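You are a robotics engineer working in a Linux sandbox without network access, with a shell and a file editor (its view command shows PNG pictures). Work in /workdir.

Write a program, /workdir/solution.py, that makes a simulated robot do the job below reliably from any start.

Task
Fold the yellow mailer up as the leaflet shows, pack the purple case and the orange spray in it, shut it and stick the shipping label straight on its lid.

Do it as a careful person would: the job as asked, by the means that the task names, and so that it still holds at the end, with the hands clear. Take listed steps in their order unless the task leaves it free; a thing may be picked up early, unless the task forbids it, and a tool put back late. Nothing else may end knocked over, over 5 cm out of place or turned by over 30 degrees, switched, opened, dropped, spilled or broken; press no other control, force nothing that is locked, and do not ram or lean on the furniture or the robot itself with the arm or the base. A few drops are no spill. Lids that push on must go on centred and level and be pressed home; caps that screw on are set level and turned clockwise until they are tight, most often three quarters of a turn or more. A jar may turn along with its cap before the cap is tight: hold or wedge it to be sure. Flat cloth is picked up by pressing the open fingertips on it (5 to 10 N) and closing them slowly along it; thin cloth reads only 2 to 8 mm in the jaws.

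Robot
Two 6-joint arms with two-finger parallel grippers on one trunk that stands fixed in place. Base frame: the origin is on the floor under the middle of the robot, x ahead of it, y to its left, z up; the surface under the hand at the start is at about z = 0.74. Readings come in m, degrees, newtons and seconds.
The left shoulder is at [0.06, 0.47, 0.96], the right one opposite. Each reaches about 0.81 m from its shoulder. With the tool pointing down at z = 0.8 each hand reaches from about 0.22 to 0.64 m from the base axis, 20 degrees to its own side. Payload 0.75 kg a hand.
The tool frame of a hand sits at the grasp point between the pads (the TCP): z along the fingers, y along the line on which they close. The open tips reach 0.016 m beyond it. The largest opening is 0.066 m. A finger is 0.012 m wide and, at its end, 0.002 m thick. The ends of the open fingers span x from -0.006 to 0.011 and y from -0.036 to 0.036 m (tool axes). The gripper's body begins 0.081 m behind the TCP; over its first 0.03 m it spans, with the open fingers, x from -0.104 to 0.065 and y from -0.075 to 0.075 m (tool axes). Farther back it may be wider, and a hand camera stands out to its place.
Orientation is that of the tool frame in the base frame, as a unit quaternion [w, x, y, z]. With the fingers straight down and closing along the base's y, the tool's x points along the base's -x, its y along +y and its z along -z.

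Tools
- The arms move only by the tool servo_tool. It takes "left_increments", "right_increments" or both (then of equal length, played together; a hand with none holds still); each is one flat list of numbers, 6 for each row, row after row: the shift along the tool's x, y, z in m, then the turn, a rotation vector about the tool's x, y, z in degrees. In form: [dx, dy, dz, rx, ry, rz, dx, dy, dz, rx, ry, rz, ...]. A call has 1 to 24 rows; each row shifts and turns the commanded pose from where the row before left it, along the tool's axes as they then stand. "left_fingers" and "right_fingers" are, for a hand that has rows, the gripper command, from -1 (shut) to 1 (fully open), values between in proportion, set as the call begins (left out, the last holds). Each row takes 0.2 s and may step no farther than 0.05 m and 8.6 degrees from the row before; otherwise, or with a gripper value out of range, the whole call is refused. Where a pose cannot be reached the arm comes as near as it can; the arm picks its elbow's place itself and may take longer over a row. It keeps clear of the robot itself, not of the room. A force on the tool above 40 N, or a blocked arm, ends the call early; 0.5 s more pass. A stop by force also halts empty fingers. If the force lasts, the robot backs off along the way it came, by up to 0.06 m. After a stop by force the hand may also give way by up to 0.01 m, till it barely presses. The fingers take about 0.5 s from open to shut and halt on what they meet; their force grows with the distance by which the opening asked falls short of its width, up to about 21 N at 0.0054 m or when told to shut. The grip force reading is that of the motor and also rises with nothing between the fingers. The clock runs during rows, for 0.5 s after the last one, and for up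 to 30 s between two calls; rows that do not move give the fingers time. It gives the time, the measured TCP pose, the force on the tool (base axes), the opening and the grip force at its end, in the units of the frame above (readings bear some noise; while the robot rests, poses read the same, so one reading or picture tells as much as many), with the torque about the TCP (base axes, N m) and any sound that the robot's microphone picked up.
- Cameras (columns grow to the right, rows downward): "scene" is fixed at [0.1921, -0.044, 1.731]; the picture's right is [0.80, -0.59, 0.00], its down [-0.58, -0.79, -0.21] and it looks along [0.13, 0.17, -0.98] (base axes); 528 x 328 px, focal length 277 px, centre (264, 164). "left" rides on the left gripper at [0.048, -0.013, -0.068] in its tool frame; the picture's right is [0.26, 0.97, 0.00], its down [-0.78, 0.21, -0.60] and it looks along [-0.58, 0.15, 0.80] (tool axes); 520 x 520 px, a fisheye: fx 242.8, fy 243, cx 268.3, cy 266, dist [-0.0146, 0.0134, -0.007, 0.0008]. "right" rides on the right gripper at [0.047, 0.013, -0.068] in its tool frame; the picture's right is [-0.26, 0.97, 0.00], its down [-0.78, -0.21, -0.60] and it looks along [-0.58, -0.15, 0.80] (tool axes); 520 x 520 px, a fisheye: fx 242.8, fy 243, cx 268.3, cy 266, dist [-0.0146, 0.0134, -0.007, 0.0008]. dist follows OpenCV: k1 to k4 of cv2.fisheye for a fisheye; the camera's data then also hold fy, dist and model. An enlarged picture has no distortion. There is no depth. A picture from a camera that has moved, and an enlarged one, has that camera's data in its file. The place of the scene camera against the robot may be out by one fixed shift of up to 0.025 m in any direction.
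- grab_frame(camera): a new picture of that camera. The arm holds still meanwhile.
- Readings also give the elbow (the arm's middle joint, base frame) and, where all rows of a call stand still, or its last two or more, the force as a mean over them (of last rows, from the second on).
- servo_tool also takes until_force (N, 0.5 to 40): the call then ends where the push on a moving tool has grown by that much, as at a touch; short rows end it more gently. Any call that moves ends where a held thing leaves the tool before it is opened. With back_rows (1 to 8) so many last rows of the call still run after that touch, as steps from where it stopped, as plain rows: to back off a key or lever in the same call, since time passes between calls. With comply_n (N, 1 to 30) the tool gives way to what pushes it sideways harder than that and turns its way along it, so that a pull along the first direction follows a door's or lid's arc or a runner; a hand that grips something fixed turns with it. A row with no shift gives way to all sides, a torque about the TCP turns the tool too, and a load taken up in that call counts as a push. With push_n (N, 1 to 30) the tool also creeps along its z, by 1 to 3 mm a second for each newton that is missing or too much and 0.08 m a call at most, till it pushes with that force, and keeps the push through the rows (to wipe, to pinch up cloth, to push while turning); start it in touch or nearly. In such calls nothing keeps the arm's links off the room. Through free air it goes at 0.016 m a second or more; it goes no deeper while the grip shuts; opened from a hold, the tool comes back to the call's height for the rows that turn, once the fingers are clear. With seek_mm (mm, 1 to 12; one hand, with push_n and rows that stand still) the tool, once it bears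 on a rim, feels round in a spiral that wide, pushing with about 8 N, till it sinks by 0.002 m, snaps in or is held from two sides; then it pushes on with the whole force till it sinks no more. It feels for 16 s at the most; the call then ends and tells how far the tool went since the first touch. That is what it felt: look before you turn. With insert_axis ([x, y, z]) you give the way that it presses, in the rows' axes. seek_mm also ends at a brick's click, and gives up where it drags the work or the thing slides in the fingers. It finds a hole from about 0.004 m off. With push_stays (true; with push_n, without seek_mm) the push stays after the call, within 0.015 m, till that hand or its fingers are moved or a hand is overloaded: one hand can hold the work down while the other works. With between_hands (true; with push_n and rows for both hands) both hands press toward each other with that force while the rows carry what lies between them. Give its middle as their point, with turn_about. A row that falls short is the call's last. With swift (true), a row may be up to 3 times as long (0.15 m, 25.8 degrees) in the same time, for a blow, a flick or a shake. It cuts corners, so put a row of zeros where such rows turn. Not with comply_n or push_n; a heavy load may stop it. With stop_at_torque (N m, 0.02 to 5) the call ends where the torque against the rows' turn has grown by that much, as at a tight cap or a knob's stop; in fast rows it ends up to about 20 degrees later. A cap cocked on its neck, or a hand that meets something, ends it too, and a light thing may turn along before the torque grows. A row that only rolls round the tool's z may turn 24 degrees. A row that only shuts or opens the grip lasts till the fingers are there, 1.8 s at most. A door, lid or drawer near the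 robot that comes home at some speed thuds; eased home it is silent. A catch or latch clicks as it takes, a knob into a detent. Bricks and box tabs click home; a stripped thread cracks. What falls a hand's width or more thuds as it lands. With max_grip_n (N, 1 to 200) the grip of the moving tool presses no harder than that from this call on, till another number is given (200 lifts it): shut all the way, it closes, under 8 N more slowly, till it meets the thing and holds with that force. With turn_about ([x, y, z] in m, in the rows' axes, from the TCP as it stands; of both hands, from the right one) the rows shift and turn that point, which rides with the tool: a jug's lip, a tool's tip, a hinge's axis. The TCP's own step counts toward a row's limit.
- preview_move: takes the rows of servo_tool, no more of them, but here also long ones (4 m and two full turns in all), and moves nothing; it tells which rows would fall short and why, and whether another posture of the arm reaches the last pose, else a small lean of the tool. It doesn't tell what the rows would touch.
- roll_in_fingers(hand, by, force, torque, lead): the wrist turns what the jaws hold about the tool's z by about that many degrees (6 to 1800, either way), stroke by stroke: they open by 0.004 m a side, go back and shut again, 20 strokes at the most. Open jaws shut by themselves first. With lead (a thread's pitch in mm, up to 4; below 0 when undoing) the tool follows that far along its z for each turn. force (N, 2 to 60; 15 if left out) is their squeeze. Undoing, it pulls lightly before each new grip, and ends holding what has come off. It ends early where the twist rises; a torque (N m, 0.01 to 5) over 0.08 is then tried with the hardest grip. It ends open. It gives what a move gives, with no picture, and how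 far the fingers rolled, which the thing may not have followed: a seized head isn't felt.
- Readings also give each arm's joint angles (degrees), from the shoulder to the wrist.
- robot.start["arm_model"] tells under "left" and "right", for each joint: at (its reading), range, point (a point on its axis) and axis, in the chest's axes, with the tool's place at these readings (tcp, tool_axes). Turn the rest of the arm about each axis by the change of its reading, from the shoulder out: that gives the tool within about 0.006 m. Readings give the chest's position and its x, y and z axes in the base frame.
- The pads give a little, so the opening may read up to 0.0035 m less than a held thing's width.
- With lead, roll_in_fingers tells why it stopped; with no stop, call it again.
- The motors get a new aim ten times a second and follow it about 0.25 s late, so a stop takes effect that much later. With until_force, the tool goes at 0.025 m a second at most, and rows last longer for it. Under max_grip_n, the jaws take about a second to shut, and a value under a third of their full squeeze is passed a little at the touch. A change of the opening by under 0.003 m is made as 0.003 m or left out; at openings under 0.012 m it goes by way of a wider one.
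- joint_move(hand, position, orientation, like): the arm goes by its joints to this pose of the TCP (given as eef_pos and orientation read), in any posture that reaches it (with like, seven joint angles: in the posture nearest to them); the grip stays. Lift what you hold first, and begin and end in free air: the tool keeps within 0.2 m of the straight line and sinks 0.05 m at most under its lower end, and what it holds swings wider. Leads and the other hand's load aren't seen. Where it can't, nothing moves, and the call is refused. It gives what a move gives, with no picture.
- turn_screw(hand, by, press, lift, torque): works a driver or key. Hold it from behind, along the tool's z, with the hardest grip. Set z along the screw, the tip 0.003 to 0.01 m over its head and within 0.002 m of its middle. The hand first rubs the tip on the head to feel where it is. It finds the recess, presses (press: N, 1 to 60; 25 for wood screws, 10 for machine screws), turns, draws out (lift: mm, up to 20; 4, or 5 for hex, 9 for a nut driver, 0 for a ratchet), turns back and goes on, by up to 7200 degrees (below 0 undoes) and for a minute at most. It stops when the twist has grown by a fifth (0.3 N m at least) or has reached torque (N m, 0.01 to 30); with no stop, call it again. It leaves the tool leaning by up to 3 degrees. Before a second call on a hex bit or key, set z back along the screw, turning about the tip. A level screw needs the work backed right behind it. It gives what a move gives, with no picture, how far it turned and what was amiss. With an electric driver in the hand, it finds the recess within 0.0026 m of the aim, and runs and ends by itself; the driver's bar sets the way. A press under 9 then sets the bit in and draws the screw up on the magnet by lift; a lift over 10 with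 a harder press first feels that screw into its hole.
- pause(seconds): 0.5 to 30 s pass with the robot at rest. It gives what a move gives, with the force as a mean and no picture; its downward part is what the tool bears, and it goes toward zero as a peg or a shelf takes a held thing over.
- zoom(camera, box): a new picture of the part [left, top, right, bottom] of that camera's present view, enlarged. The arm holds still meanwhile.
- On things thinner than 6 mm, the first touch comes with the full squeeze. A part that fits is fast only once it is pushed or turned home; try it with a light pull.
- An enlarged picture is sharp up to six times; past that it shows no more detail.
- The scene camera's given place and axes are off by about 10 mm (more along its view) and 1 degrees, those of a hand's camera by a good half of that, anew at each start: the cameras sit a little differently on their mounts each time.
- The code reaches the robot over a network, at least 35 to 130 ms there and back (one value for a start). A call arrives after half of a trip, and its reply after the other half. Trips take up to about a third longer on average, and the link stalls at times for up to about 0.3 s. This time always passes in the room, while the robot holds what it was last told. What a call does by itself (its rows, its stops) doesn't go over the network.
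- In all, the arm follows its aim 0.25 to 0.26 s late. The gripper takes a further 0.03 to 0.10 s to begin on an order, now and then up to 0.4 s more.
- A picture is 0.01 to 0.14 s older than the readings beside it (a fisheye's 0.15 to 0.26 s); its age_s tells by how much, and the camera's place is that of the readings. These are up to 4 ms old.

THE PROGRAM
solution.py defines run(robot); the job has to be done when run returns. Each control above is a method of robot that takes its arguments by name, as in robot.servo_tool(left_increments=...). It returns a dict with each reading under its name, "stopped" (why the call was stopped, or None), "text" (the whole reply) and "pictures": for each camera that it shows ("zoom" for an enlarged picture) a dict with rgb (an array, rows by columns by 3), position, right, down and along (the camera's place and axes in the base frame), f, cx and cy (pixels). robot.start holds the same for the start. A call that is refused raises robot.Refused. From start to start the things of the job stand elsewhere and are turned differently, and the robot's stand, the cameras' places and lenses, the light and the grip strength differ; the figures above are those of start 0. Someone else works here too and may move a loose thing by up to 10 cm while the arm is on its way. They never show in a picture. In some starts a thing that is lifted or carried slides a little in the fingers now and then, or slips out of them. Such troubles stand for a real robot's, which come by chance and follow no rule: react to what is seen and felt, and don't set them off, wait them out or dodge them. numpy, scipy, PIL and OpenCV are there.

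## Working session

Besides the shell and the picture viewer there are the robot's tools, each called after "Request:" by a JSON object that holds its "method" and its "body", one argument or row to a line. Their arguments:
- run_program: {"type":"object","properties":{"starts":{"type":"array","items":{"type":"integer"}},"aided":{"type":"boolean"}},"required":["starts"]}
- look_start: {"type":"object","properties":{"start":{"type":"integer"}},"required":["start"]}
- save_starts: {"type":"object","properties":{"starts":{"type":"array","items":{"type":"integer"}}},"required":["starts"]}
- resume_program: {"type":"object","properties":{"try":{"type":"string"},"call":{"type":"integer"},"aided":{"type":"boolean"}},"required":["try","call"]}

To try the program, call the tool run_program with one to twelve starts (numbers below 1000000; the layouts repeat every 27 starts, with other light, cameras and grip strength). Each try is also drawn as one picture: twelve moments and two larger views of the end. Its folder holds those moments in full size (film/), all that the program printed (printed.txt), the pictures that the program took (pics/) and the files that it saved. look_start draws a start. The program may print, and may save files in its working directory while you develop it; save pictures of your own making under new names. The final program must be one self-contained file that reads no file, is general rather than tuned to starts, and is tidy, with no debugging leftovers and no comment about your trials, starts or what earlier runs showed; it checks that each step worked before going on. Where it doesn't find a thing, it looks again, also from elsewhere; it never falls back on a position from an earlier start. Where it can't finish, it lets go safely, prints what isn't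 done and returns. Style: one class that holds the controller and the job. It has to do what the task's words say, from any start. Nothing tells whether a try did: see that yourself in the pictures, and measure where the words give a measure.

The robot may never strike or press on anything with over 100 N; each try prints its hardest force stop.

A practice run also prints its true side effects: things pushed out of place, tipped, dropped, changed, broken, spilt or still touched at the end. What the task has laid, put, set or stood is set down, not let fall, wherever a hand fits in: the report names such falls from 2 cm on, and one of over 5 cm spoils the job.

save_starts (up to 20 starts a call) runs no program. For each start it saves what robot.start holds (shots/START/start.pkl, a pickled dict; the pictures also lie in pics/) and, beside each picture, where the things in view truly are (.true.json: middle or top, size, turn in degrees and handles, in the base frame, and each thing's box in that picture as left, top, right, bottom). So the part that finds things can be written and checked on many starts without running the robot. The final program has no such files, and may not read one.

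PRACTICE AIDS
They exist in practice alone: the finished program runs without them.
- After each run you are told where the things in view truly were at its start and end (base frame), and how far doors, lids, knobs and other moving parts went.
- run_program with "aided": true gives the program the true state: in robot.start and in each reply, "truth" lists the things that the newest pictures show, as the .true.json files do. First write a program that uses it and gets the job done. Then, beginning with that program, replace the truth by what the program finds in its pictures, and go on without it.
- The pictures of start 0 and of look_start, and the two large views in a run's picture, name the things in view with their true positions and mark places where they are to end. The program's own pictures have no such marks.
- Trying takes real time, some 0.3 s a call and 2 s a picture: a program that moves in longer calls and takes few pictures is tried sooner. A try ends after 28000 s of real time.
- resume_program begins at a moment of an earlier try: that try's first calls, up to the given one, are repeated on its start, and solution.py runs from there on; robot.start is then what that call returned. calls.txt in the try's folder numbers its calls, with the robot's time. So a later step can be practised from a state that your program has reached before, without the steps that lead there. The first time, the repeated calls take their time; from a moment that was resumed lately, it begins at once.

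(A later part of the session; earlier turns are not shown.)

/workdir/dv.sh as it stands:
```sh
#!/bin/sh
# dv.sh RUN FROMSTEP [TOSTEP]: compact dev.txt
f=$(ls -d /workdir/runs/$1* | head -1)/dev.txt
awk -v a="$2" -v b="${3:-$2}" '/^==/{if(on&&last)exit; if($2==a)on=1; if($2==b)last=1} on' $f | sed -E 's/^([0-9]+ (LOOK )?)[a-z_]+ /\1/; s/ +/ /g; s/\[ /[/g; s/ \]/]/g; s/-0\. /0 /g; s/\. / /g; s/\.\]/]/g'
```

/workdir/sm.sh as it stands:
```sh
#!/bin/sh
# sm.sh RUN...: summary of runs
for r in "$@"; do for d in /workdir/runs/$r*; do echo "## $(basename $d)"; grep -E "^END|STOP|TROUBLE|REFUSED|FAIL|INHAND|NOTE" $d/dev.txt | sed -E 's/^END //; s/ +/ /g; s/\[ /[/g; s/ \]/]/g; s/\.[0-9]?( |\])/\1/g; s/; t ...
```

Request:
{"method": "run_program", "body": {
  "starts": [8,21,49,52,30,38],
  "aided": true
}}

```text
start 8: the program ran to its end; ended at 968 s after 481 calls; force stops 0; side effects: none; picture: runs/081_start8/film.png
truly, at the start (base frame, m): yellow mailer middle [0.3, 0.176, 0.749], turned -90.0 degrees; purple case middle [0.331, 0.505, 0.759], turned 106.0 degrees; yellow mailer inside top [0.304, 0.176, 0.751], turned -90.0 degrees; orange spray middle [0.537, 0.471, 0.765], turned 31.0 degrees; shipping label middle [0.41, -0.136, 0.823], turned -90.0 degrees; yellow mailer right wall top middle [0.3, 0.021, 0.749], turned to -0.0 degrees (shut 90.0, open 0.0); yellow mailer right outer wall middle [0.3, 0.056, 0.749], turned to 0.0 degrees (shut 90.0, open 0.0); yellow mailer right inner wall middle [0.3, -0.013, 0.749], turned to -0.0 degrees (shut 90.0, open 0.0); yellow mailer right front ear middle [0.211, 0.065, 0.749], turned to -0.0 degrees (shut 90.0, open 0.0); yellow mailer right back ear middle [0.389, 0.065, 0.749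], turned to 0.0 degrees (shut 90.0, open 0.0); yellow mailer left inner wall middle [0.3, 0.365, 0.749], turned to -0.0 degrees (shut 90.0, open 0.0); yellow mailer left wall top middle [0.3, 0.331, 0.749], turned to -0.0 degrees (shut 90.0, open 0.0); yellow mailer left outer wall middle [0.3, 0.296, 0.749], turned to 0.0 degrees (shut 90.0, open 0.0); yellow mailer left back ear middle [0.389, 0.287, 0.749], turned to 0.0 degrees (shut 90.0, open 0.0); yellow mailer front wall middle [0.21, 0.176, 0.749], turned to 0.0 degrees (shut 90.0, open 0.0); yellow mailer back wall middle [0.391, 0.176, 0.749], turned to -0.0 degrees (shut 90.0, open 0.0)
truly, at the end (base frame, m): yellow mailer inside top [0.39, 0.096, 0.751], turned -90.0 degrees; shipping label middle [0.385, 0.075, 0.812], turned -88.0 degrees; yellow mailer right wall top middle [0.386, 0.01, 0.813], turned to 82.4 degrees (shut 90.0, open 0.0); yellow mailer left wall top middle [0.385, 0.181, 0.813], turned to 89.1 degrees (shut 90.0, open 0.0); yellow mailer right outer wall middle [0.386, 0.007, 0.781], turned to 89.6 degrees (shut 90.0, open 0.0); yellow mailer right lid wing middle [0.387, 0.02, 0.787], turned to 93.8 degrees (shut 90.0, open 0.0); yellow mailer right inner wall middle [0.386, 0.014, 0.782], turned to 96.9 degrees (shut 90.0, open 0.0); yellow mailer left outer wall middle [0.385, 0.184, 0.781], turned to 89.6 degrees (shut 90.0, open 0.0); yellow mailer left lid wing middle [0.386, 0.172, 0.787], turned to 92.3 degrees (shut 90.0, open 0.0); yellow mailer left inner wall middle [0.385, 0.177, 0.782], turned to 90.2 degrees (shut 90.0, open 0.0); yellow mailer lid middle [0.386, 0.096, 0.81], turned to 91.5 degrees (shut 90.0, open 0.0); label feeder middle [0.454, -0.136, 0.785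], turned -90.0 degrees; yellow mailer front wall middle [0.326, 0.095, 0.781], turned to 89.4 degrees (shut 90.0, open 0.0); yellow mailer tuck flap middle [0.329, 0.095, 0.78], turned to 88.1 degrees (shut 90.0, open 0.0); packing board middle [0.393, 0.176, 0.744], turned -90.0 degrees; yellow mailer back wall middle [0.444, 0.096, 0.781], turned to 90.8 degrees (shut 90.0, open 0.0)
truly, parts that move: yellow mailer right wall top turns from 90 (shut) to 0 (open) degrees: -0 at the start, -0 to 99.6 on the way, 82.4 at the end; yellow mailer right outer wall turns from 90 (shut) to 0 (open) degrees: 0 at the start, -0.1 to 90.5 on the way, 89.6 at the end; yellow mailer right inner wall turns from 90 (shut) to 0 (open) degrees: -0 at the start, -0 to 110.2 on the way, 96.9 at the end; yellow mailer right front ear turns from 90 (shut) to 0 (open) degrees: -0 at the start, -71.2 to 143.8 on the way, 89.5 at the end; yellow mailer right back ear turns from 90 (shut) to 0 (open) degrees: 0 at the start, -25.7 to 141.8 on the way, 89.5 at the end; yellow mailer left inner wall turns from 90 (shut) to 0 (open) degrees: -0 at the start, -0 to 111.1 on the way, 90.2 at the end; yellow mailer left wall top turns from 90 (shut) to 0 (open) degrees: -0 at the start, -0 to 99.6 on the way, 89.1 at the end; yellow mailer left outer wall turns from 90 (shut) to 0 (open) degrees: 0 at the start, -0.1 to 90.4 on the way, 89.6 at the end
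The mailer is folded, packed, shut and labelled.

start 21: the program ran to its end; ended at 471 s after 229 calls; force stops 0; side effects: order box left side is still touched; picture: runs/081_start21/film.png
truly, at the start (base frame, m): yellow mailer middle [0.25, 0.176, 0.749], turned -90.0 degrees; purple case middle [0.341, 0.502, 0.759], turned -169.0 degrees; yellow mailer inside top [0.254, 0.176, 0.751], turned -90.0 degrees; orange spray middle [0.489, 0.449, 0.765], turned -96.0 degrees; shipping label middle [0.36, -0.136, 0.823], turned -90.0 degrees; yellow mailer right wall top middle [0.25, 0.021, 0.749], turned to -0.0 degrees (shut 90.0, open 0.0); yellow mailer right outer wall middle [0.25, 0.056, 0.749], turned to 0.0 degrees (shut 90.0, open 0.0); yellow mailer right back ear middle [0.339, 0.065, 0.749], turned to 0.0 degrees (shut 90.0, open 0.0); yellow mailer right inner wall middle [0.25, -0.013, 0.749], turned to -0.0 degrees (shut 90.0, open 0.0); yellow mailer right front ear middle [0.161, 0.065, 0.749], turned to -0.0 degrees (shut 90.0, open 0.0); yellow mailer right lid wing middle [0.43, 0.076, 0.749], turned to 0.0 degrees (shut 90.0, open 0.0); yellow mailer back wall middle [0.341, 0.176, 0.749], turned to -0.0 degrees (shut 90.0, open 0.0); packing board middle [0.342, 0.176, 0.744], turned -90.0 degrees; label feeder middle [0.403, -0.136, 0.785], turned -90.0 degrees; yellow mailer front wall middle [0.16, 0.176, 0.749], turned to 0.0 degrees (shut 90.0, open 0.0); yellow mailer lid middle [0.429, 0.176, 0.749], turned to 0.0 degrees (shut 90.0, open 0.0)
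truly, at the end (base frame, m): yellow mailer middle [0.392, 0.193, 0.75], turned -95.0 degrees; purple case middle [0.341, 0.502, 0.759], turned -169.0 degrees; yellow mailer inside top [0.396, 0.193, 0.751], turned -95.0 degrees; orange spray middle [0.489, 0.449, 0.765], turned -96.0 degrees; shipping label middle [0.36, -0.136, 0.823], turned -90.0 degrees; yellow mailer left wall top middle [0.404, 0.347, 0.749], turned to 1.2 degrees (shut 90.0, open 0.0); yellow mailer left outer wall middle [0.401, 0.313, 0.749], turned to -0.1 degrees (shut 90.0, open 0.0); yellow mailer left inner wall middle [0.407, 0.382, 0.75], turned to 0.0 degrees (shut 90.0, open 0.0); yellow mailer left front ear middle [0.367, 0.283, 0.779], turned to 83.1 degrees (shut 90.0, open 0.0); yellow mailer left back ear middle [0.437, 0.278, 0.783], turned to 83.1 degrees (shut 90.0, open 0.0); yellow mailer right inner wall middle [0.377, 0.004, 0.75], turned to 0.7 degrees (shut 90.0, open 0.0); yellow mailer right front ear middle [0.309, 0.095, 0.78], turned to -41.4 degrees (shut 90.0, open 0.0); yellow mailer right wall top middle [0.38, 0.039, 0.75], turned to 0.8 degrees (shut 90.0, open 0.0); yellow mailer right outer wall middle [0.382, 0.073, 0.75], turned to 0.0 degrees (shut 90.0, open 0.0); yellow mailer right back ear middle [0.449, 0.077, 0.779], turned to -4.1 degrees (shut 90.0, open 0.0); yellow mailer left lid wing middle [0.504, 0.285, 0.858], turned to -0.8 degrees (shut 90.0, open 0.0)
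truly, parts that move: yellow mailer right wall top turns from 90 (shut) to 0 (open) degrees: -0 at the start, -0 to 2.9 on the way, 0.8 at the end; yellow mailer right outer wall turns from 90 (shut) to 0 (open) degrees: 0 at the start, -0.1 to 10.6 on the way, 0 at the end; yellow mailer right back ear turns from 90 (shut) to 0 (open) degrees: 0 at the start, -26.4 to 5.4 on the way, -4.1 at the end; yellow mailer right inner wall turns from 90 (shut) to 0 (open) degrees: -0 at the start, -0 to 2.5 on the way, 0.7 at the end; yellow mailer right front ear turns from 90 (shut) to 0 (open) degrees: -0 at the start, -73.4 to 10.6 on the way, -41.4 at the end; yellow mailer right lid wing turns from 90 (shut) to 0 (open) degrees: 0 at the start, -0.1 to 0 on the way, 0 at the end; yellow mailer back wall turns from 90 (shut) to 0 (open) degrees: -0 at the start, -0 to 147.2 on the way, 82.3 at the end; yellow mailer front wall turns from 90 (shut) to 0 (open) degrees: 0 at the start, 0 to 161.1 on the way, 92 at the end
Stopped: the right arm cannot take that posture. Not done: crease left side, close left side, fold right ears, close right side, pack case, pack spray, fold tuck, fold left wing, fold right wing, shut lid, stick label

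start 49: the program ran to its end; ended at 483 s after 234 calls; force stops 0; side effects: none; picture: runs/081_start49/film.png
truly, at the start (base frame, m): yellow mailer middle [0.297, 0.087, 0.749], turned -90.0 degrees; purple case middle [0.444, 0.285, 0.759], turned 88.0 degrees; yellow mailer inside top [0.301, 0.087, 0.751], turned -90.0 degrees; orange spray middle [0.519, 0.436, 0.765], turned 104.0 degrees; shipping label middle [0.406, -0.226, 0.823], turned -90.0 degrees; yellow mailer right outer wall middle [0.296, -0.033, 0.749], turned to 0.0 degrees (shut 90.0, open 0.0); yellow mailer right wall top middle [0.296, -0.068, 0.749], turned to -0.0 degrees (shut 90.0, open 0.0); yellow mailer right inner wall middle [0.296, -0.103, 0.749], turned to -0.0 degrees (shut 90.0, open 0.0); yellow mailer right front ear middle [0.207, -0.024, 0.749], turned to -0.0 degrees (shut 90.0, open 0.0); yellow mailer right back ear middle [0.386, -0.025, 0.749], turned to 0.0 degrees (shut 90.0, open 0.0); yellow mailer front wall middle [0.207, 0.087, 0.749], turned to 0.0 degrees (shut 90.0, open 0.0); yellow mailer back wall middle [0.387, 0.086, 0.749], turned to -0.0 degrees (shut 90.0, open 0.0); packing board middle [0.389, 0.086, 0.744], turned -90.0 degrees; yellow mailer left inner wall middle [0.297, 0.276, 0.749], turned to -0.0 degrees (shut 90.0, open 0.0); yellow mailer left back ear middle [0.386, 0.198, 0.749], turned to 0.0 degrees (shut 90.0, open 0.0); yellow mailer left wall top middle [0.297, 0.241, 0.749], turned to -0.0 degrees (shut 90.0, open 0.0)
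truly, at the end (base frame, m): yellow mailer middle [0.383, 0.084, 0.749], turned -95.0 degrees; purple case middle [0.353, 0.423, 0.759], turned 90.0 degrees; yellow mailer inside top [0.387, 0.083, 0.751], turned -95.0 degrees; orange spray middle [0.519, 0.437, 0.765], turned 104.0 degrees; shipping label middle [0.406, -0.225, 0.823], turned -90.0 degrees; yellow mailer left wall top middle [0.397, 0.238, 0.75], turned to 0.9 degrees (shut 90.0, open 0.0); yellow mailer left outer wall middle [0.394, 0.203, 0.749], turned to -0.0 degrees (shut 90.0, open 0.0); yellow mailer left inner wall middle [0.4, 0.272, 0.75], turned to -0.0 degrees (shut 90.0, open 0.0); yellow mailer left front ear middle [0.359, 0.174, 0.779], turned to 83.3 degrees (shut 90.0, open 0.0); yellow mailer right front ear middle [0.299, -0.014, 0.78], turned to -39.3 degrees (shut 90.0, open 0.0); yellow mailer left back ear middle [0.429, 0.168, 0.784], turned to 83.0 degrees (shut 90.0, open 0.0); yellow mailer right wall top middle [0.369, -0.07, 0.75], turned to 0.7 degrees (shut 90.0, open 0.0); yellow mailer right inner wall middle [0.366, -0.105, 0.75], turned to -0.0 degrees (shut 90.0, open 0.0); yellow mailer right outer wall middle [0.372, -0.036, 0.749], turned to 0.0 degrees (shut 90.0, open 0.0); packing board middle [0.389, 0.087, 0.744], turned -90.0 degrees; yellow mailer left lid wing middle [0.497, 0.174, 0.858], turned to -0.0 degrees (shut 90.0, open 0.0)
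truly, parts that move: yellow mailer right outer wall turns from 90 (shut) to 0 (open) degrees: 0 at the start, -0.1 to 1 on the way, 0 at the end; yellow mailer right wall top turns from 90 (shut) to 0 (open) degrees: -0 at the start, -0 to 0.7 on the way, 0.7 at the end; yellow mailer right inner wall turns from 90 (shut) to 0 (open) degrees: -0 at the start, -0 to -0 on the way, -0 at the end; yellow mailer right front ear turns from 90 (shut) to 0 (open) degrees: -0 at the start, -70.3 to 0.1 on the way, -39.3 at the end; yellow mailer right back ear turns from 90 (shut) to 0 (open) degrees: 0 at the start, -23.4 to 1.3 on the way, -4.2 at the end; yellow mailer front wall turns from 90 (shut) to 0 (open) degrees: 0 at the start, 0 to 160.2 on the way, 91.6 at the end; yellow mailer back wall turns from 90 (shut) to 0 (open) degrees: -0 at the start, -0 to 146.2 on the way, 81.8 at the end; yellow mailer left inner wall turns from 90 (shut) to 0 (open) degrees: -0 at the start, -0 to -0 on the way, -0 at the end
Stopped: stopped in row 6 (right hand): the arm was blocked (arm near the robot's body); the commanded pose is now the measured one. Not done: crease left side, close left side, fold right ears, close right side, pack case, pack spray, fold tuck, fold left wing, fold right wing, shut lid, stick label

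start 52: the program ran to its end; ended at 932 s after 482 calls; force stops 0; side effects: none; picture: runs/081_start52/film.png
truly, at the start (base frame, m): yellow mailer middle [0.35, 0.126, 0.749], turned -90.0 degrees; purple case middle [0.366, 0.393, 0.759], turned -88.0 degrees; yellow mailer inside top [0.354, 0.126, 0.751], turned -90.0 degrees; orange spray middle [0.589, 0.398, 0.765], turned -96.0 degrees; shipping label middle [0.46, -0.186, 0.823], turned -90.0 degrees; yellow mailer right wall top middle [0.35, -0.029, 0.749], turned to -0.0 degrees (shut 90.0, open 0.0); yellow mailer right inner wall middle [0.35, -0.063, 0.749], turned to -0.0 degrees (shut 90.0, open 0.0); yellow mailer right outer wall middle [0.35, 0.006, 0.749], turned to 0.0 degrees (shut 90.0, open 0.0); yellow mailer right back ear middle [0.439, 0.015, 0.749], turned to 0.0 degrees (shut 90.0, open 0.0); yellow mailer right front ear middle [0.261, 0.015, 0.749], turned to -0.0 degrees (shut 90.0, open 0.0); label feeder middle [0.503, -0.186, 0.785], turned -90.0 degrees; yellow mailer left inner wall middle [0.35, 0.315, 0.749], turned to -0.0 degrees (shut 90.0, open 0.0); yellow mailer right lid wing middle [0.53, 0.026, 0.749], turned to 0.0 degrees (shut 90.0, open 0.0); yellow mailer back wall middle [0.441, 0.126, 0.749], turned to -0.0 degrees (shut 90.0, open 0.0); yellow mailer front wall middle [0.26, 0.126, 0.749], turned to 0.0 degrees (shut 90.0, open 0.0); yellow mailer left wall top middle [0.35, 0.281, 0.749], turned to -0.0 degrees (shut 90.0, open 0.0)
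truly, at the end (base frame, m): yellow mailer middle [0.392, 0.083, 0.749], turned -89.0 degrees; yellow mailer inside top [0.396, 0.083, 0.751], turned -89.0 degrees; shipping label middle [0.393, 0.06, 0.812], turned -87.0 degrees; yellow mailer right wall top middle [0.393, -0.002, 0.813], turned to 81.7 degrees (shut 90.0, open 0.0); yellow mailer left wall top middle [0.391, 0.168, 0.813], turned to 88.7 degrees (shut 90.0, open 0.0); yellow mailer right outer wall middle [0.393, -0.006, 0.781], turned to 89.6 degrees (shut 90.0, open 0.0); yellow mailer right lid wing middle [0.394, 0.007, 0.787], turned to 94.1 degrees (shut 90.0, open 0.0); yellow mailer right inner wall middle [0.393, 0.001, 0.782], turned to 97.6 degrees (shut 90.0, open 0.0); yellow mailer left outer wall middle [0.391, 0.171, 0.781], turned to 89.6 degrees (shut 90.0, open 0.0); yellow mailer left lid wing middle [0.392, 0.158, 0.787], turned to 94.2 degrees (shut 90.0, open 0.0); yellow mailer left inner wall middle [0.391, 0.164, 0.782], turned to 90.7 degrees (shut 90.0, open 0.0); yellow mailer lid middle [0.392, 0.083, 0.81], turned to 91.5 degrees (shut 90.0, open 0.0); yellow mailer front wall middle [0.332, 0.082, 0.781], turned to 89.4 degrees (shut 90.0, open 0.0); yellow mailer tuck flap middle [0.336, 0.082, 0.78], turned to 88.1 degrees (shut 90.0, open 0.0); packing board middle [0.443, 0.126, 0.744], turned -90.0 degrees; yellow mailer back wall middle [0.45, 0.083, 0.781], turned to 90.8 degrees (shut 90.0, open 0.0)
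truly, parts that move: yellow mailer right wall top turns from 90 (shut) to 0 (open) degrees: -0 at the start, -0 to 99.7 on the way, 81.7 at the end; yellow mailer right inner wall turns from 90 (shut) to 0 (open) degrees: -0 at the start, -0 to 107.4 on the way, 97.6 at the end; yellow mailer right outer wall turns from 90 (shut) to 0 (open) degrees: 0 at the start, -0.1 to 90.4 on the way, 89.6 at the end; yellow mailer right back ear turns from 90 (shut) to 0 (open) degrees: 0 at the start, -25.7 to 147.3 on the way, 89.5 at the end; yellow mailer right front ear turns from 90 (shut) to 0 (open) degrees: -0 at the start, -64.1 to 140.3 on the way, 89.5 at the end; yellow mailer left inner wall turns from 90 (shut) to 0 (open) degrees: -0 at the start, -0 to 110.3 on the way, 90.7 at the end; yellow mailer right lid wing turns from 90 (shut) to 0 (open) degrees: 0 at the start, -1.6 to 158.3 on the way, 94.1 at the end; yellow mailer back wall turns from 90 (shut) to 0 (open) degrees: -0 at the start, -0 to 147 on the way, 90.8 at the end
The mailer is folded, packed, shut and labelled.

start 30: the program ran to its end; ended at 983 s after 498 calls; force stops 0; side effects: none; picture: runs/081_start30/film.png
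truly, at the start (base frame, m): yellow mailer middle [0.3, 0.126, 0.749], turned -90.0 degrees; purple case middle [0.412, 0.466, 0.759], turned -26.0 degrees; yellow mailer inside top [0.304, 0.126, 0.751], turned -90.0 degrees; orange spray middle [0.546, 0.51, 0.765], turned -14.0 degrees; shipping label middle [0.41, -0.186, 0.823], turned -90.0 degrees; yellow mailer right outer wall middle [0.3, 0.006, 0.749], turned to 0.0 degrees (shut 90.0, open 0.0); yellow mailer right wall top middle [0.3, -0.029, 0.749], turned to -0.0 degrees (shut 90.0, open 0.0); yellow mailer right front ear middle [0.211, 0.015, 0.749], turned to -0.0 degrees (shut 90.0, open 0.0); yellow mailer right inner wall middle [0.3, -0.063, 0.749], turned to -0.0 degrees (shut 90.0, open 0.0); yellow mailer right back ear middle [0.389, 0.015, 0.749], turned to 0.0 degrees (shut 90.0, open 0.0); yellow mailer front wall middle [0.21, 0.126, 0.749], turned to 0.0 degrees (shut 90.0, open 0.0); yellow mailer back wall middle [0.391, 0.126, 0.749], turned to -0.0 degrees (shut 90.0, open 0.0); yellow mailer left inner wall middle [0.3, 0.315, 0.749], turned to -0.0 degrees (shut 90.0, open 0.0); packing board middle [0.392, 0.126, 0.744], turned -90.0 degrees; yellow mailer left wall top middle [0.3, 0.281, 0.749], turned to -0.0 degrees (shut 90.0, open 0.0); yellow mailer left outer wall middle [0.3, 0.246, 0.749], turned to 0.0 degrees (shut 90.0, open 0.0)
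truly, at the end (base frame, m): yellow mailer inside top [0.402, 0.092, 0.751], turned -88.0 degrees; shipping label middle [0.4, 0.072, 0.812], turned -86.0 degrees; yellow mailer right wall top middle [0.401, 0.007, 0.813], turned to 85.3 degrees (shut 90.0, open 0.0); yellow mailer left wall top middle [0.395, 0.177, 0.813], turned to 88.4 degrees (shut 90.0, open 0.0); yellow mailer right outer wall middle [0.401, 0.003, 0.781], turned to 89.6 degrees (shut 90.0, open 0.0); yellow mailer right lid wing middle [0.401, 0.016, 0.787], turned to 93.3 degrees (shut 90.0, open 0.0); yellow mailer right inner wall middle [0.401, 0.011, 0.782], turned to 94.0 degrees (shut 90.0, open 0.0); yellow mailer left outer wall middle [0.395, 0.18, 0.781], turned to 89.6 degrees (shut 90.0, open 0.0); yellow mailer left lid wing middle [0.396, 0.168, 0.787], turned to 93.0 degrees (shut 90.0, open 0.0); yellow mailer left inner wall middle [0.395, 0.173, 0.782], turned to 90.9 degrees (shut 90.0, open 0.0); yellow mailer lid middle [0.398, 0.092, 0.81], turned to 91.5 degrees (shut 90.0, open 0.0); label feeder middle [0.454, -0.186, 0.785], turned -90.0 degrees; yellow mailer front wall middle [0.339, 0.09, 0.781], turned to 89.6 degrees (shut 90.0, open 0.0); yellow mailer tuck flap middle [0.342, 0.09, 0.78], turned to 88.1 degrees (shut 90.0, open 0.0); packing board middle [0.393, 0.126, 0.744], turned -90.0 degrees; yellow mailer back wall middle [0.456, 0.094, 0.781], turned to 90.8 degrees (shut 90.0, open 0.0)
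truly, parts that move: yellow mailer right outer wall turns from 90 (shut) to 0 (open) degrees: 0 at the start, -0.6 to 90.5 on the way, 89.6 at the end; yellow mailer right wall top turns from 90 (shut) to 0 (open) degrees: -0 at the start, -0 to 99.7 on the way, 85.3 at the end; yellow mailer right front ear turns from 90 (shut) to 0 (open) degrees: -0 at the start, -67.9 to 144.5 on the way, 89.5 at the end; yellow mailer right inner wall turns from 90 (shut) to 0 (open) degrees: -0 at the start, -0 to 106.4 on the way, 94 at the end; yellow mailer right back ear turns from 90 (shut) to 0 (open) degrees: 0 at the start, -22.7 to 142.9 on the way, 89.5 at the end; yellow mailer front wall turns from 90 (shut) to 0 (open) degrees: 0 at the start, 0 to 159.4 on the way, 89.6 at the end; yellow mailer back wall turns from 90 (shut) to 0 (open) degrees: -0 at the start, -0 to 145.9 on the way, 90.8 at the end; yellow mailer left inner wall turns from 90 (shut) to 0 (open) degrees: -0 at the start, -0 to 110.6 on the way, 90.9 at the end
The mailer is folded, packed, shut and labelled.

start 38: the program ran to its end; ended at 970 s after 482 calls; force stops 0; side effects: none; picture: runs/081_start38/film.png
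truly, at the start (base frame, m): yellow mailer middle [0.3, 0.126, 0.749], turned -90.0 degrees; purple case middle [0.316, 0.395, 0.759], turned -76.0 degrees; yellow mailer inside top [0.304, 0.126, 0.751], turned -90.0 degrees; orange spray middle [0.539, 0.399, 0.765], turned -96.0 degrees; shipping label middle [0.41, -0.186, 0.823], turned -90.0 degrees; yellow mailer right back ear middle [0.389, 0.015, 0.749], turned to 0.0 degrees (shut 90.0, open 0.0); yellow mailer right outer wall middle [0.3, 0.006, 0.749], turned to 0.0 degrees (shut 90.0, open 0.0); yellow mailer right wall top middle [0.3, -0.029, 0.749], turned to -0.0 degrees (shut 90.0, open 0.0); yellow mailer right inner wall middle [0.3, -0.063, 0.749], turned to -0.0 degrees (shut 90.0, open 0.0); yellow mailer back wall middle [0.391, 0.126, 0.749], turned to -0.0 degrees (shut 90.0, open 0.0); yellow mailer right lid wing middle [0.48, 0.026, 0.749], turned to 0.0 degrees (shut 90.0, open 0.0); packing board middle [0.392, 0.126, 0.744], turned -90.0 degrees; yellow mailer right front ear middle [0.211, 0.015, 0.749], turned to -0.0 degrees (shut 90.0, open 0.0); yellow mailer lid middle [0.479, 0.126, 0.749], turned to 0.0 degrees (shut 90.0, open 0.0); yellow mailer front wall middle [0.21, 0.126, 0.749], turned to 0.0 degrees (shut 90.0, open 0.0); label feeder middle [0.453, -0.186, 0.785], turned -90.0 degrees
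truly, at the end (base frame, m): yellow mailer inside top [0.393, 0.1, 0.751], turned -91.0 degrees; shipping label middle [0.389, 0.077, 0.812], turned -89.0 degrees; yellow mailer right wall top middle [0.388, 0.015, 0.813], turned to 81.1 degrees (shut 90.0, open 0.0); yellow mailer left wall top middle [0.391, 0.185, 0.812], turned to 93.9 degrees (shut 90.0, open 0.0); yellow mailer right outer wall middle [0.388, 0.011, 0.781], turned to 89.6 degrees (shut 90.0, open 0.0); yellow mailer right lid wing middle [0.389, 0.023, 0.787], turned to 89.6 degrees (shut 90.0, open 0.0); yellow mailer right inner wall middle [0.388, 0.018, 0.783], turned to 98.2 degrees (shut 90.0, open 0.0); yellow mailer left outer wall middle [0.391, 0.188, 0.781], turned to 89.6 degrees (shut 90.0, open 0.0); yellow mailer left lid wing middle [0.392, 0.174, 0.787], turned to 95.7 degrees (shut 90.0, open 0.0); yellow mailer left inner wall middle [0.391, 0.181, 0.781], turned to 85.4 degrees (shut 90.0, open 0.0); yellow mailer lid middle [0.39, 0.1, 0.81], turned to 91.5 degrees (shut 90.0, open 0.0); yellow mailer front wall middle [0.33, 0.101, 0.781], turned to 89.6 degrees (shut 90.0, open 0.0); yellow mailer tuck flap middle [0.333, 0.101, 0.78], turned to 88.1 degrees (shut 90.0, open 0.0); label feeder middle [0.454, -0.186, 0.785], turned -90.0 degrees; yellow mailer back wall middle [0.448, 0.099, 0.781], turned to 90.8 degrees (shut 90.0, open 0.0); packing board middle [0.393, 0.126, 0.744], turned -90.0 degrees
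truly, parts that move: yellow mailer right back ear turns from 90 (shut) to 0 (open) degrees: 0 at the start, -25.5 to 144.4 on the way, 89.5 at the end; yellow mailer right outer wall turns from 90 (shut) to 0 (open) degrees: 0 at the start, -0.1 to 90.5 on the way, 89.6 at the end; yellow mailer right wall top turns from 90 (shut) to 0 (open) degrees: -0 at the start, -0 to 99.5 on the way, 81.1 at the end; yellow mailer right inner wall turns from 90 (shut) to 0 (open) degrees: -0 at the start, -0 to 109.8 on the way, 98.2 at the end; yellow mailer back wall turns from 90 (shut) to 0 (open) degrees: -0 at the start, -0 to 146.9 on the way, 90.8 at the end; yellow mailer right lid wing turns from 90 (shut) to 0 (open) degrees: 0 at the start, -1.5 to 153.1 on the way, 89.6 at the end; yellow mailer right front ear turns from 90 (shut) to 0 (open) degrees: -0 at the start, -63.8 to 140.7 on the way, 89.5 at the end; yellow mailer lid turns from 90 (shut) to 0 (open) degrees: 0 at the start, -55 to 91.5 on the way, 91.5 at the end
The mailer is folded, packed, shut and labelled.
```

```bash
cd /workdir; sh sm.sh 081_start21 081_start49 | cut -c1-900; sh dv.sh 081_start21 crease_left_side; sh dv.sh 081_start49 crease_left_side; grep -h -E "STOP|REFUSED|FAIL" runs/081_start{8,52,30,38}/dev.txt | cut -c1-90; grep -h "^END raise_front\|^END raise_back\|^END crease_left" runs/081*/dev.txt | sed -E 's/ +/ /g'
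```

```text
## 081_start21
calibrate 55 t99 [250 176 0];clear_room 63 t110 [250 176 0];slide_out 72 t123 [296 186 -4];crease_front 97 t181 [342 203 -4] B=17 F=34;crease_back 109 t198 [342 206 -3] B=42;square_up 121 t221 [387 204 -1] B=39;raise_front 148 t282 [392 200 -3] Rfe=-42 F=96 Lfe=-42;raise_back 172 t335 [392 200 -3] Rbe=-12 B=87 Lbe=-12;lean_lid 192 t371 [392 199 -4] Rbe=-4 B=82 lid=-28;fold_left_ears 226 t464 [392 198 -5] F=92 Lbe=83 Lfe=83;TROUBLE 229 the right arm cannot take that posture;crease_left_side 229 t471 [392 193 -5];

## 081_start49
calibrate 55 t98 [297 87 0];clear_room 78 t131 [297 87 0];slide_out 87 t145 [339 92 -2];crease_front 100 t186 [333 92 -3] F=38;crease_back 112 t205 [336 93 -3] B=43;square_up 123 t226 [377 93 -3] B=36;raise_front 150 t282 [379 90 -4] Rfe=-40 F=96 Lfe=-40;raise_back 174 t334 [379 91 -4] Rbe=-10 B=86 Lbe=-10;lean_lid 194 t370 [379 89 -5] Rbe=-4 B=81 lid=-27;fold_left_ears 228 t471 [380 90 -5] F=92 Lbe=83 Lfe=83;232 STOP stopped in row 6 (right hand): the arm was blocked (arm near the robot's body);TROUBLE 234 stopped in row 6 (right hand): the arm was blocked (arm near the robot's body);crease_left_side 234 t483 [383 84 -5];

== crease_left_side from call 226
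227 r[-38 -176 100] e[2 2 2] F[6 10 -7] op49.7 M[-2.4 -4.5 0.5]
228 l[-12 139 22] e[0 1 0]f F[3 0 4] op29.7 M[-2.4 -4.5 0.5]
229 l[-12 137 7] e[0 -1 7] F[-21 5 25] op29.4 M[-0.4 -5.5 -0.5]
TROUBLE 229 the right arm cannot take that posture
END crease_left_side 229 t471 [392 193 -5]
== crease_left_side from call 228
229 r[-40 -177 99] e[0 1 1] F[7 9 -6] op49.8 M[-1 -2.8 0.2]
230 l[-17 138 21] e[-5 0 -1]f F[-3 1 4] op29.8 M[-1 -2.8 0.2]
231 l[-10 135 7] e[1 -3 7] F[-15 9 20] op30.1 M[2 -5.8 0.2]
232 STOP stopped in row 6 (right hand): the arm was blocked (arm near the robot's body); the commanded pose is now the measured one
TROUBLE 234 stopped in row 6 (right hand): the arm was blocked (arm near the robot's body); the commanded pose is now the measured one
END crease_left_side 234 t483 [383 84 -5]
247 STOP stopped in row 1 (left hand): the held thing left the tool; the commanded pose is
385 STOP stopped in row 1 (left hand): the held thing left the tool; the commanded pose is
435 STOP stopped in row 5 (right hand): the held thing left the tool; the commanded pose i
220 STOP stopped in row 12 (right hand): the held thing left the tool; the commanded pose 
307 STOP stopped in row 1 (right hand): the held thing left the tool; the commanded pose i
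451 STOP stopped in row 3 (right hand): the held thing left the tool; the commanded pose i
248 STOP stopped in row 1 (left hand): the held thing left the tool; the commanded pose is
435 STOP stopped in row 5 (right hand): the held thing left the tool; the commanded pose i
END raise_front 148 t282 [392. 200. -3.] Rfe=-42 F=96 Lfe=-42
END raise_back 172 t335 [392. 200. -3.] Rbe=-12 B=87 Lbe=-12
END crease_left_side 229 t471 [392. 193. -5.]
END raise_front 136 t260 [386. 127. -1.] Rfe=-38 F=95 Lfe=-38
END raise_back 160 t312 [385. 126. -1.] Rbe=-9 B=86 Lbe=-9
END crease_left_side 245 t498 [384. 118. -6.] Rfe=-9 B=76 Lo=22
END raise_front 137 t267 [383. 129. -2.] Rfe=-35 F=94 Lfe=-35
END raise_back 161 t320 [382. 129. -2.] Rbe=-11 B=87 Lbe=-11
END crease_left_side 230 t481 [385. 120. -3.] B=78 Rfe=-9 Lo=20
END raise_front 150 t282 [379. 90. -4.] Rfe=-40 F=96 Lfe=-40
END raise_back 174 t334 [379. 91. -4.] Rbe=-10 B=86 Lbe=-10
END crease_left_side 234 t483 [383. 84. -5.]
END raise_front 136 t253 [391. 125. -2.] Rfe=-35 F=94 Lfe=-35
END raise_back 160 t305 [390. 126. -2.] Rbe=-12 B=87 Lbe=-12
END crease_left_side 229 t459 [397. 119. -3.] Rfe=-11 B=79 Lo=19
END raise_front 136 t266 [388. 180. -2.] Rfe=-40 F=96 Lfe=-40
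END raise_back 160 t320 [388. 180. -2.] Rbe=-12 Lbe=-12 B=87
END crease_left_side 229 t481 [388. 175. -5.] Rfe=-10 Lo=22 B=80
```

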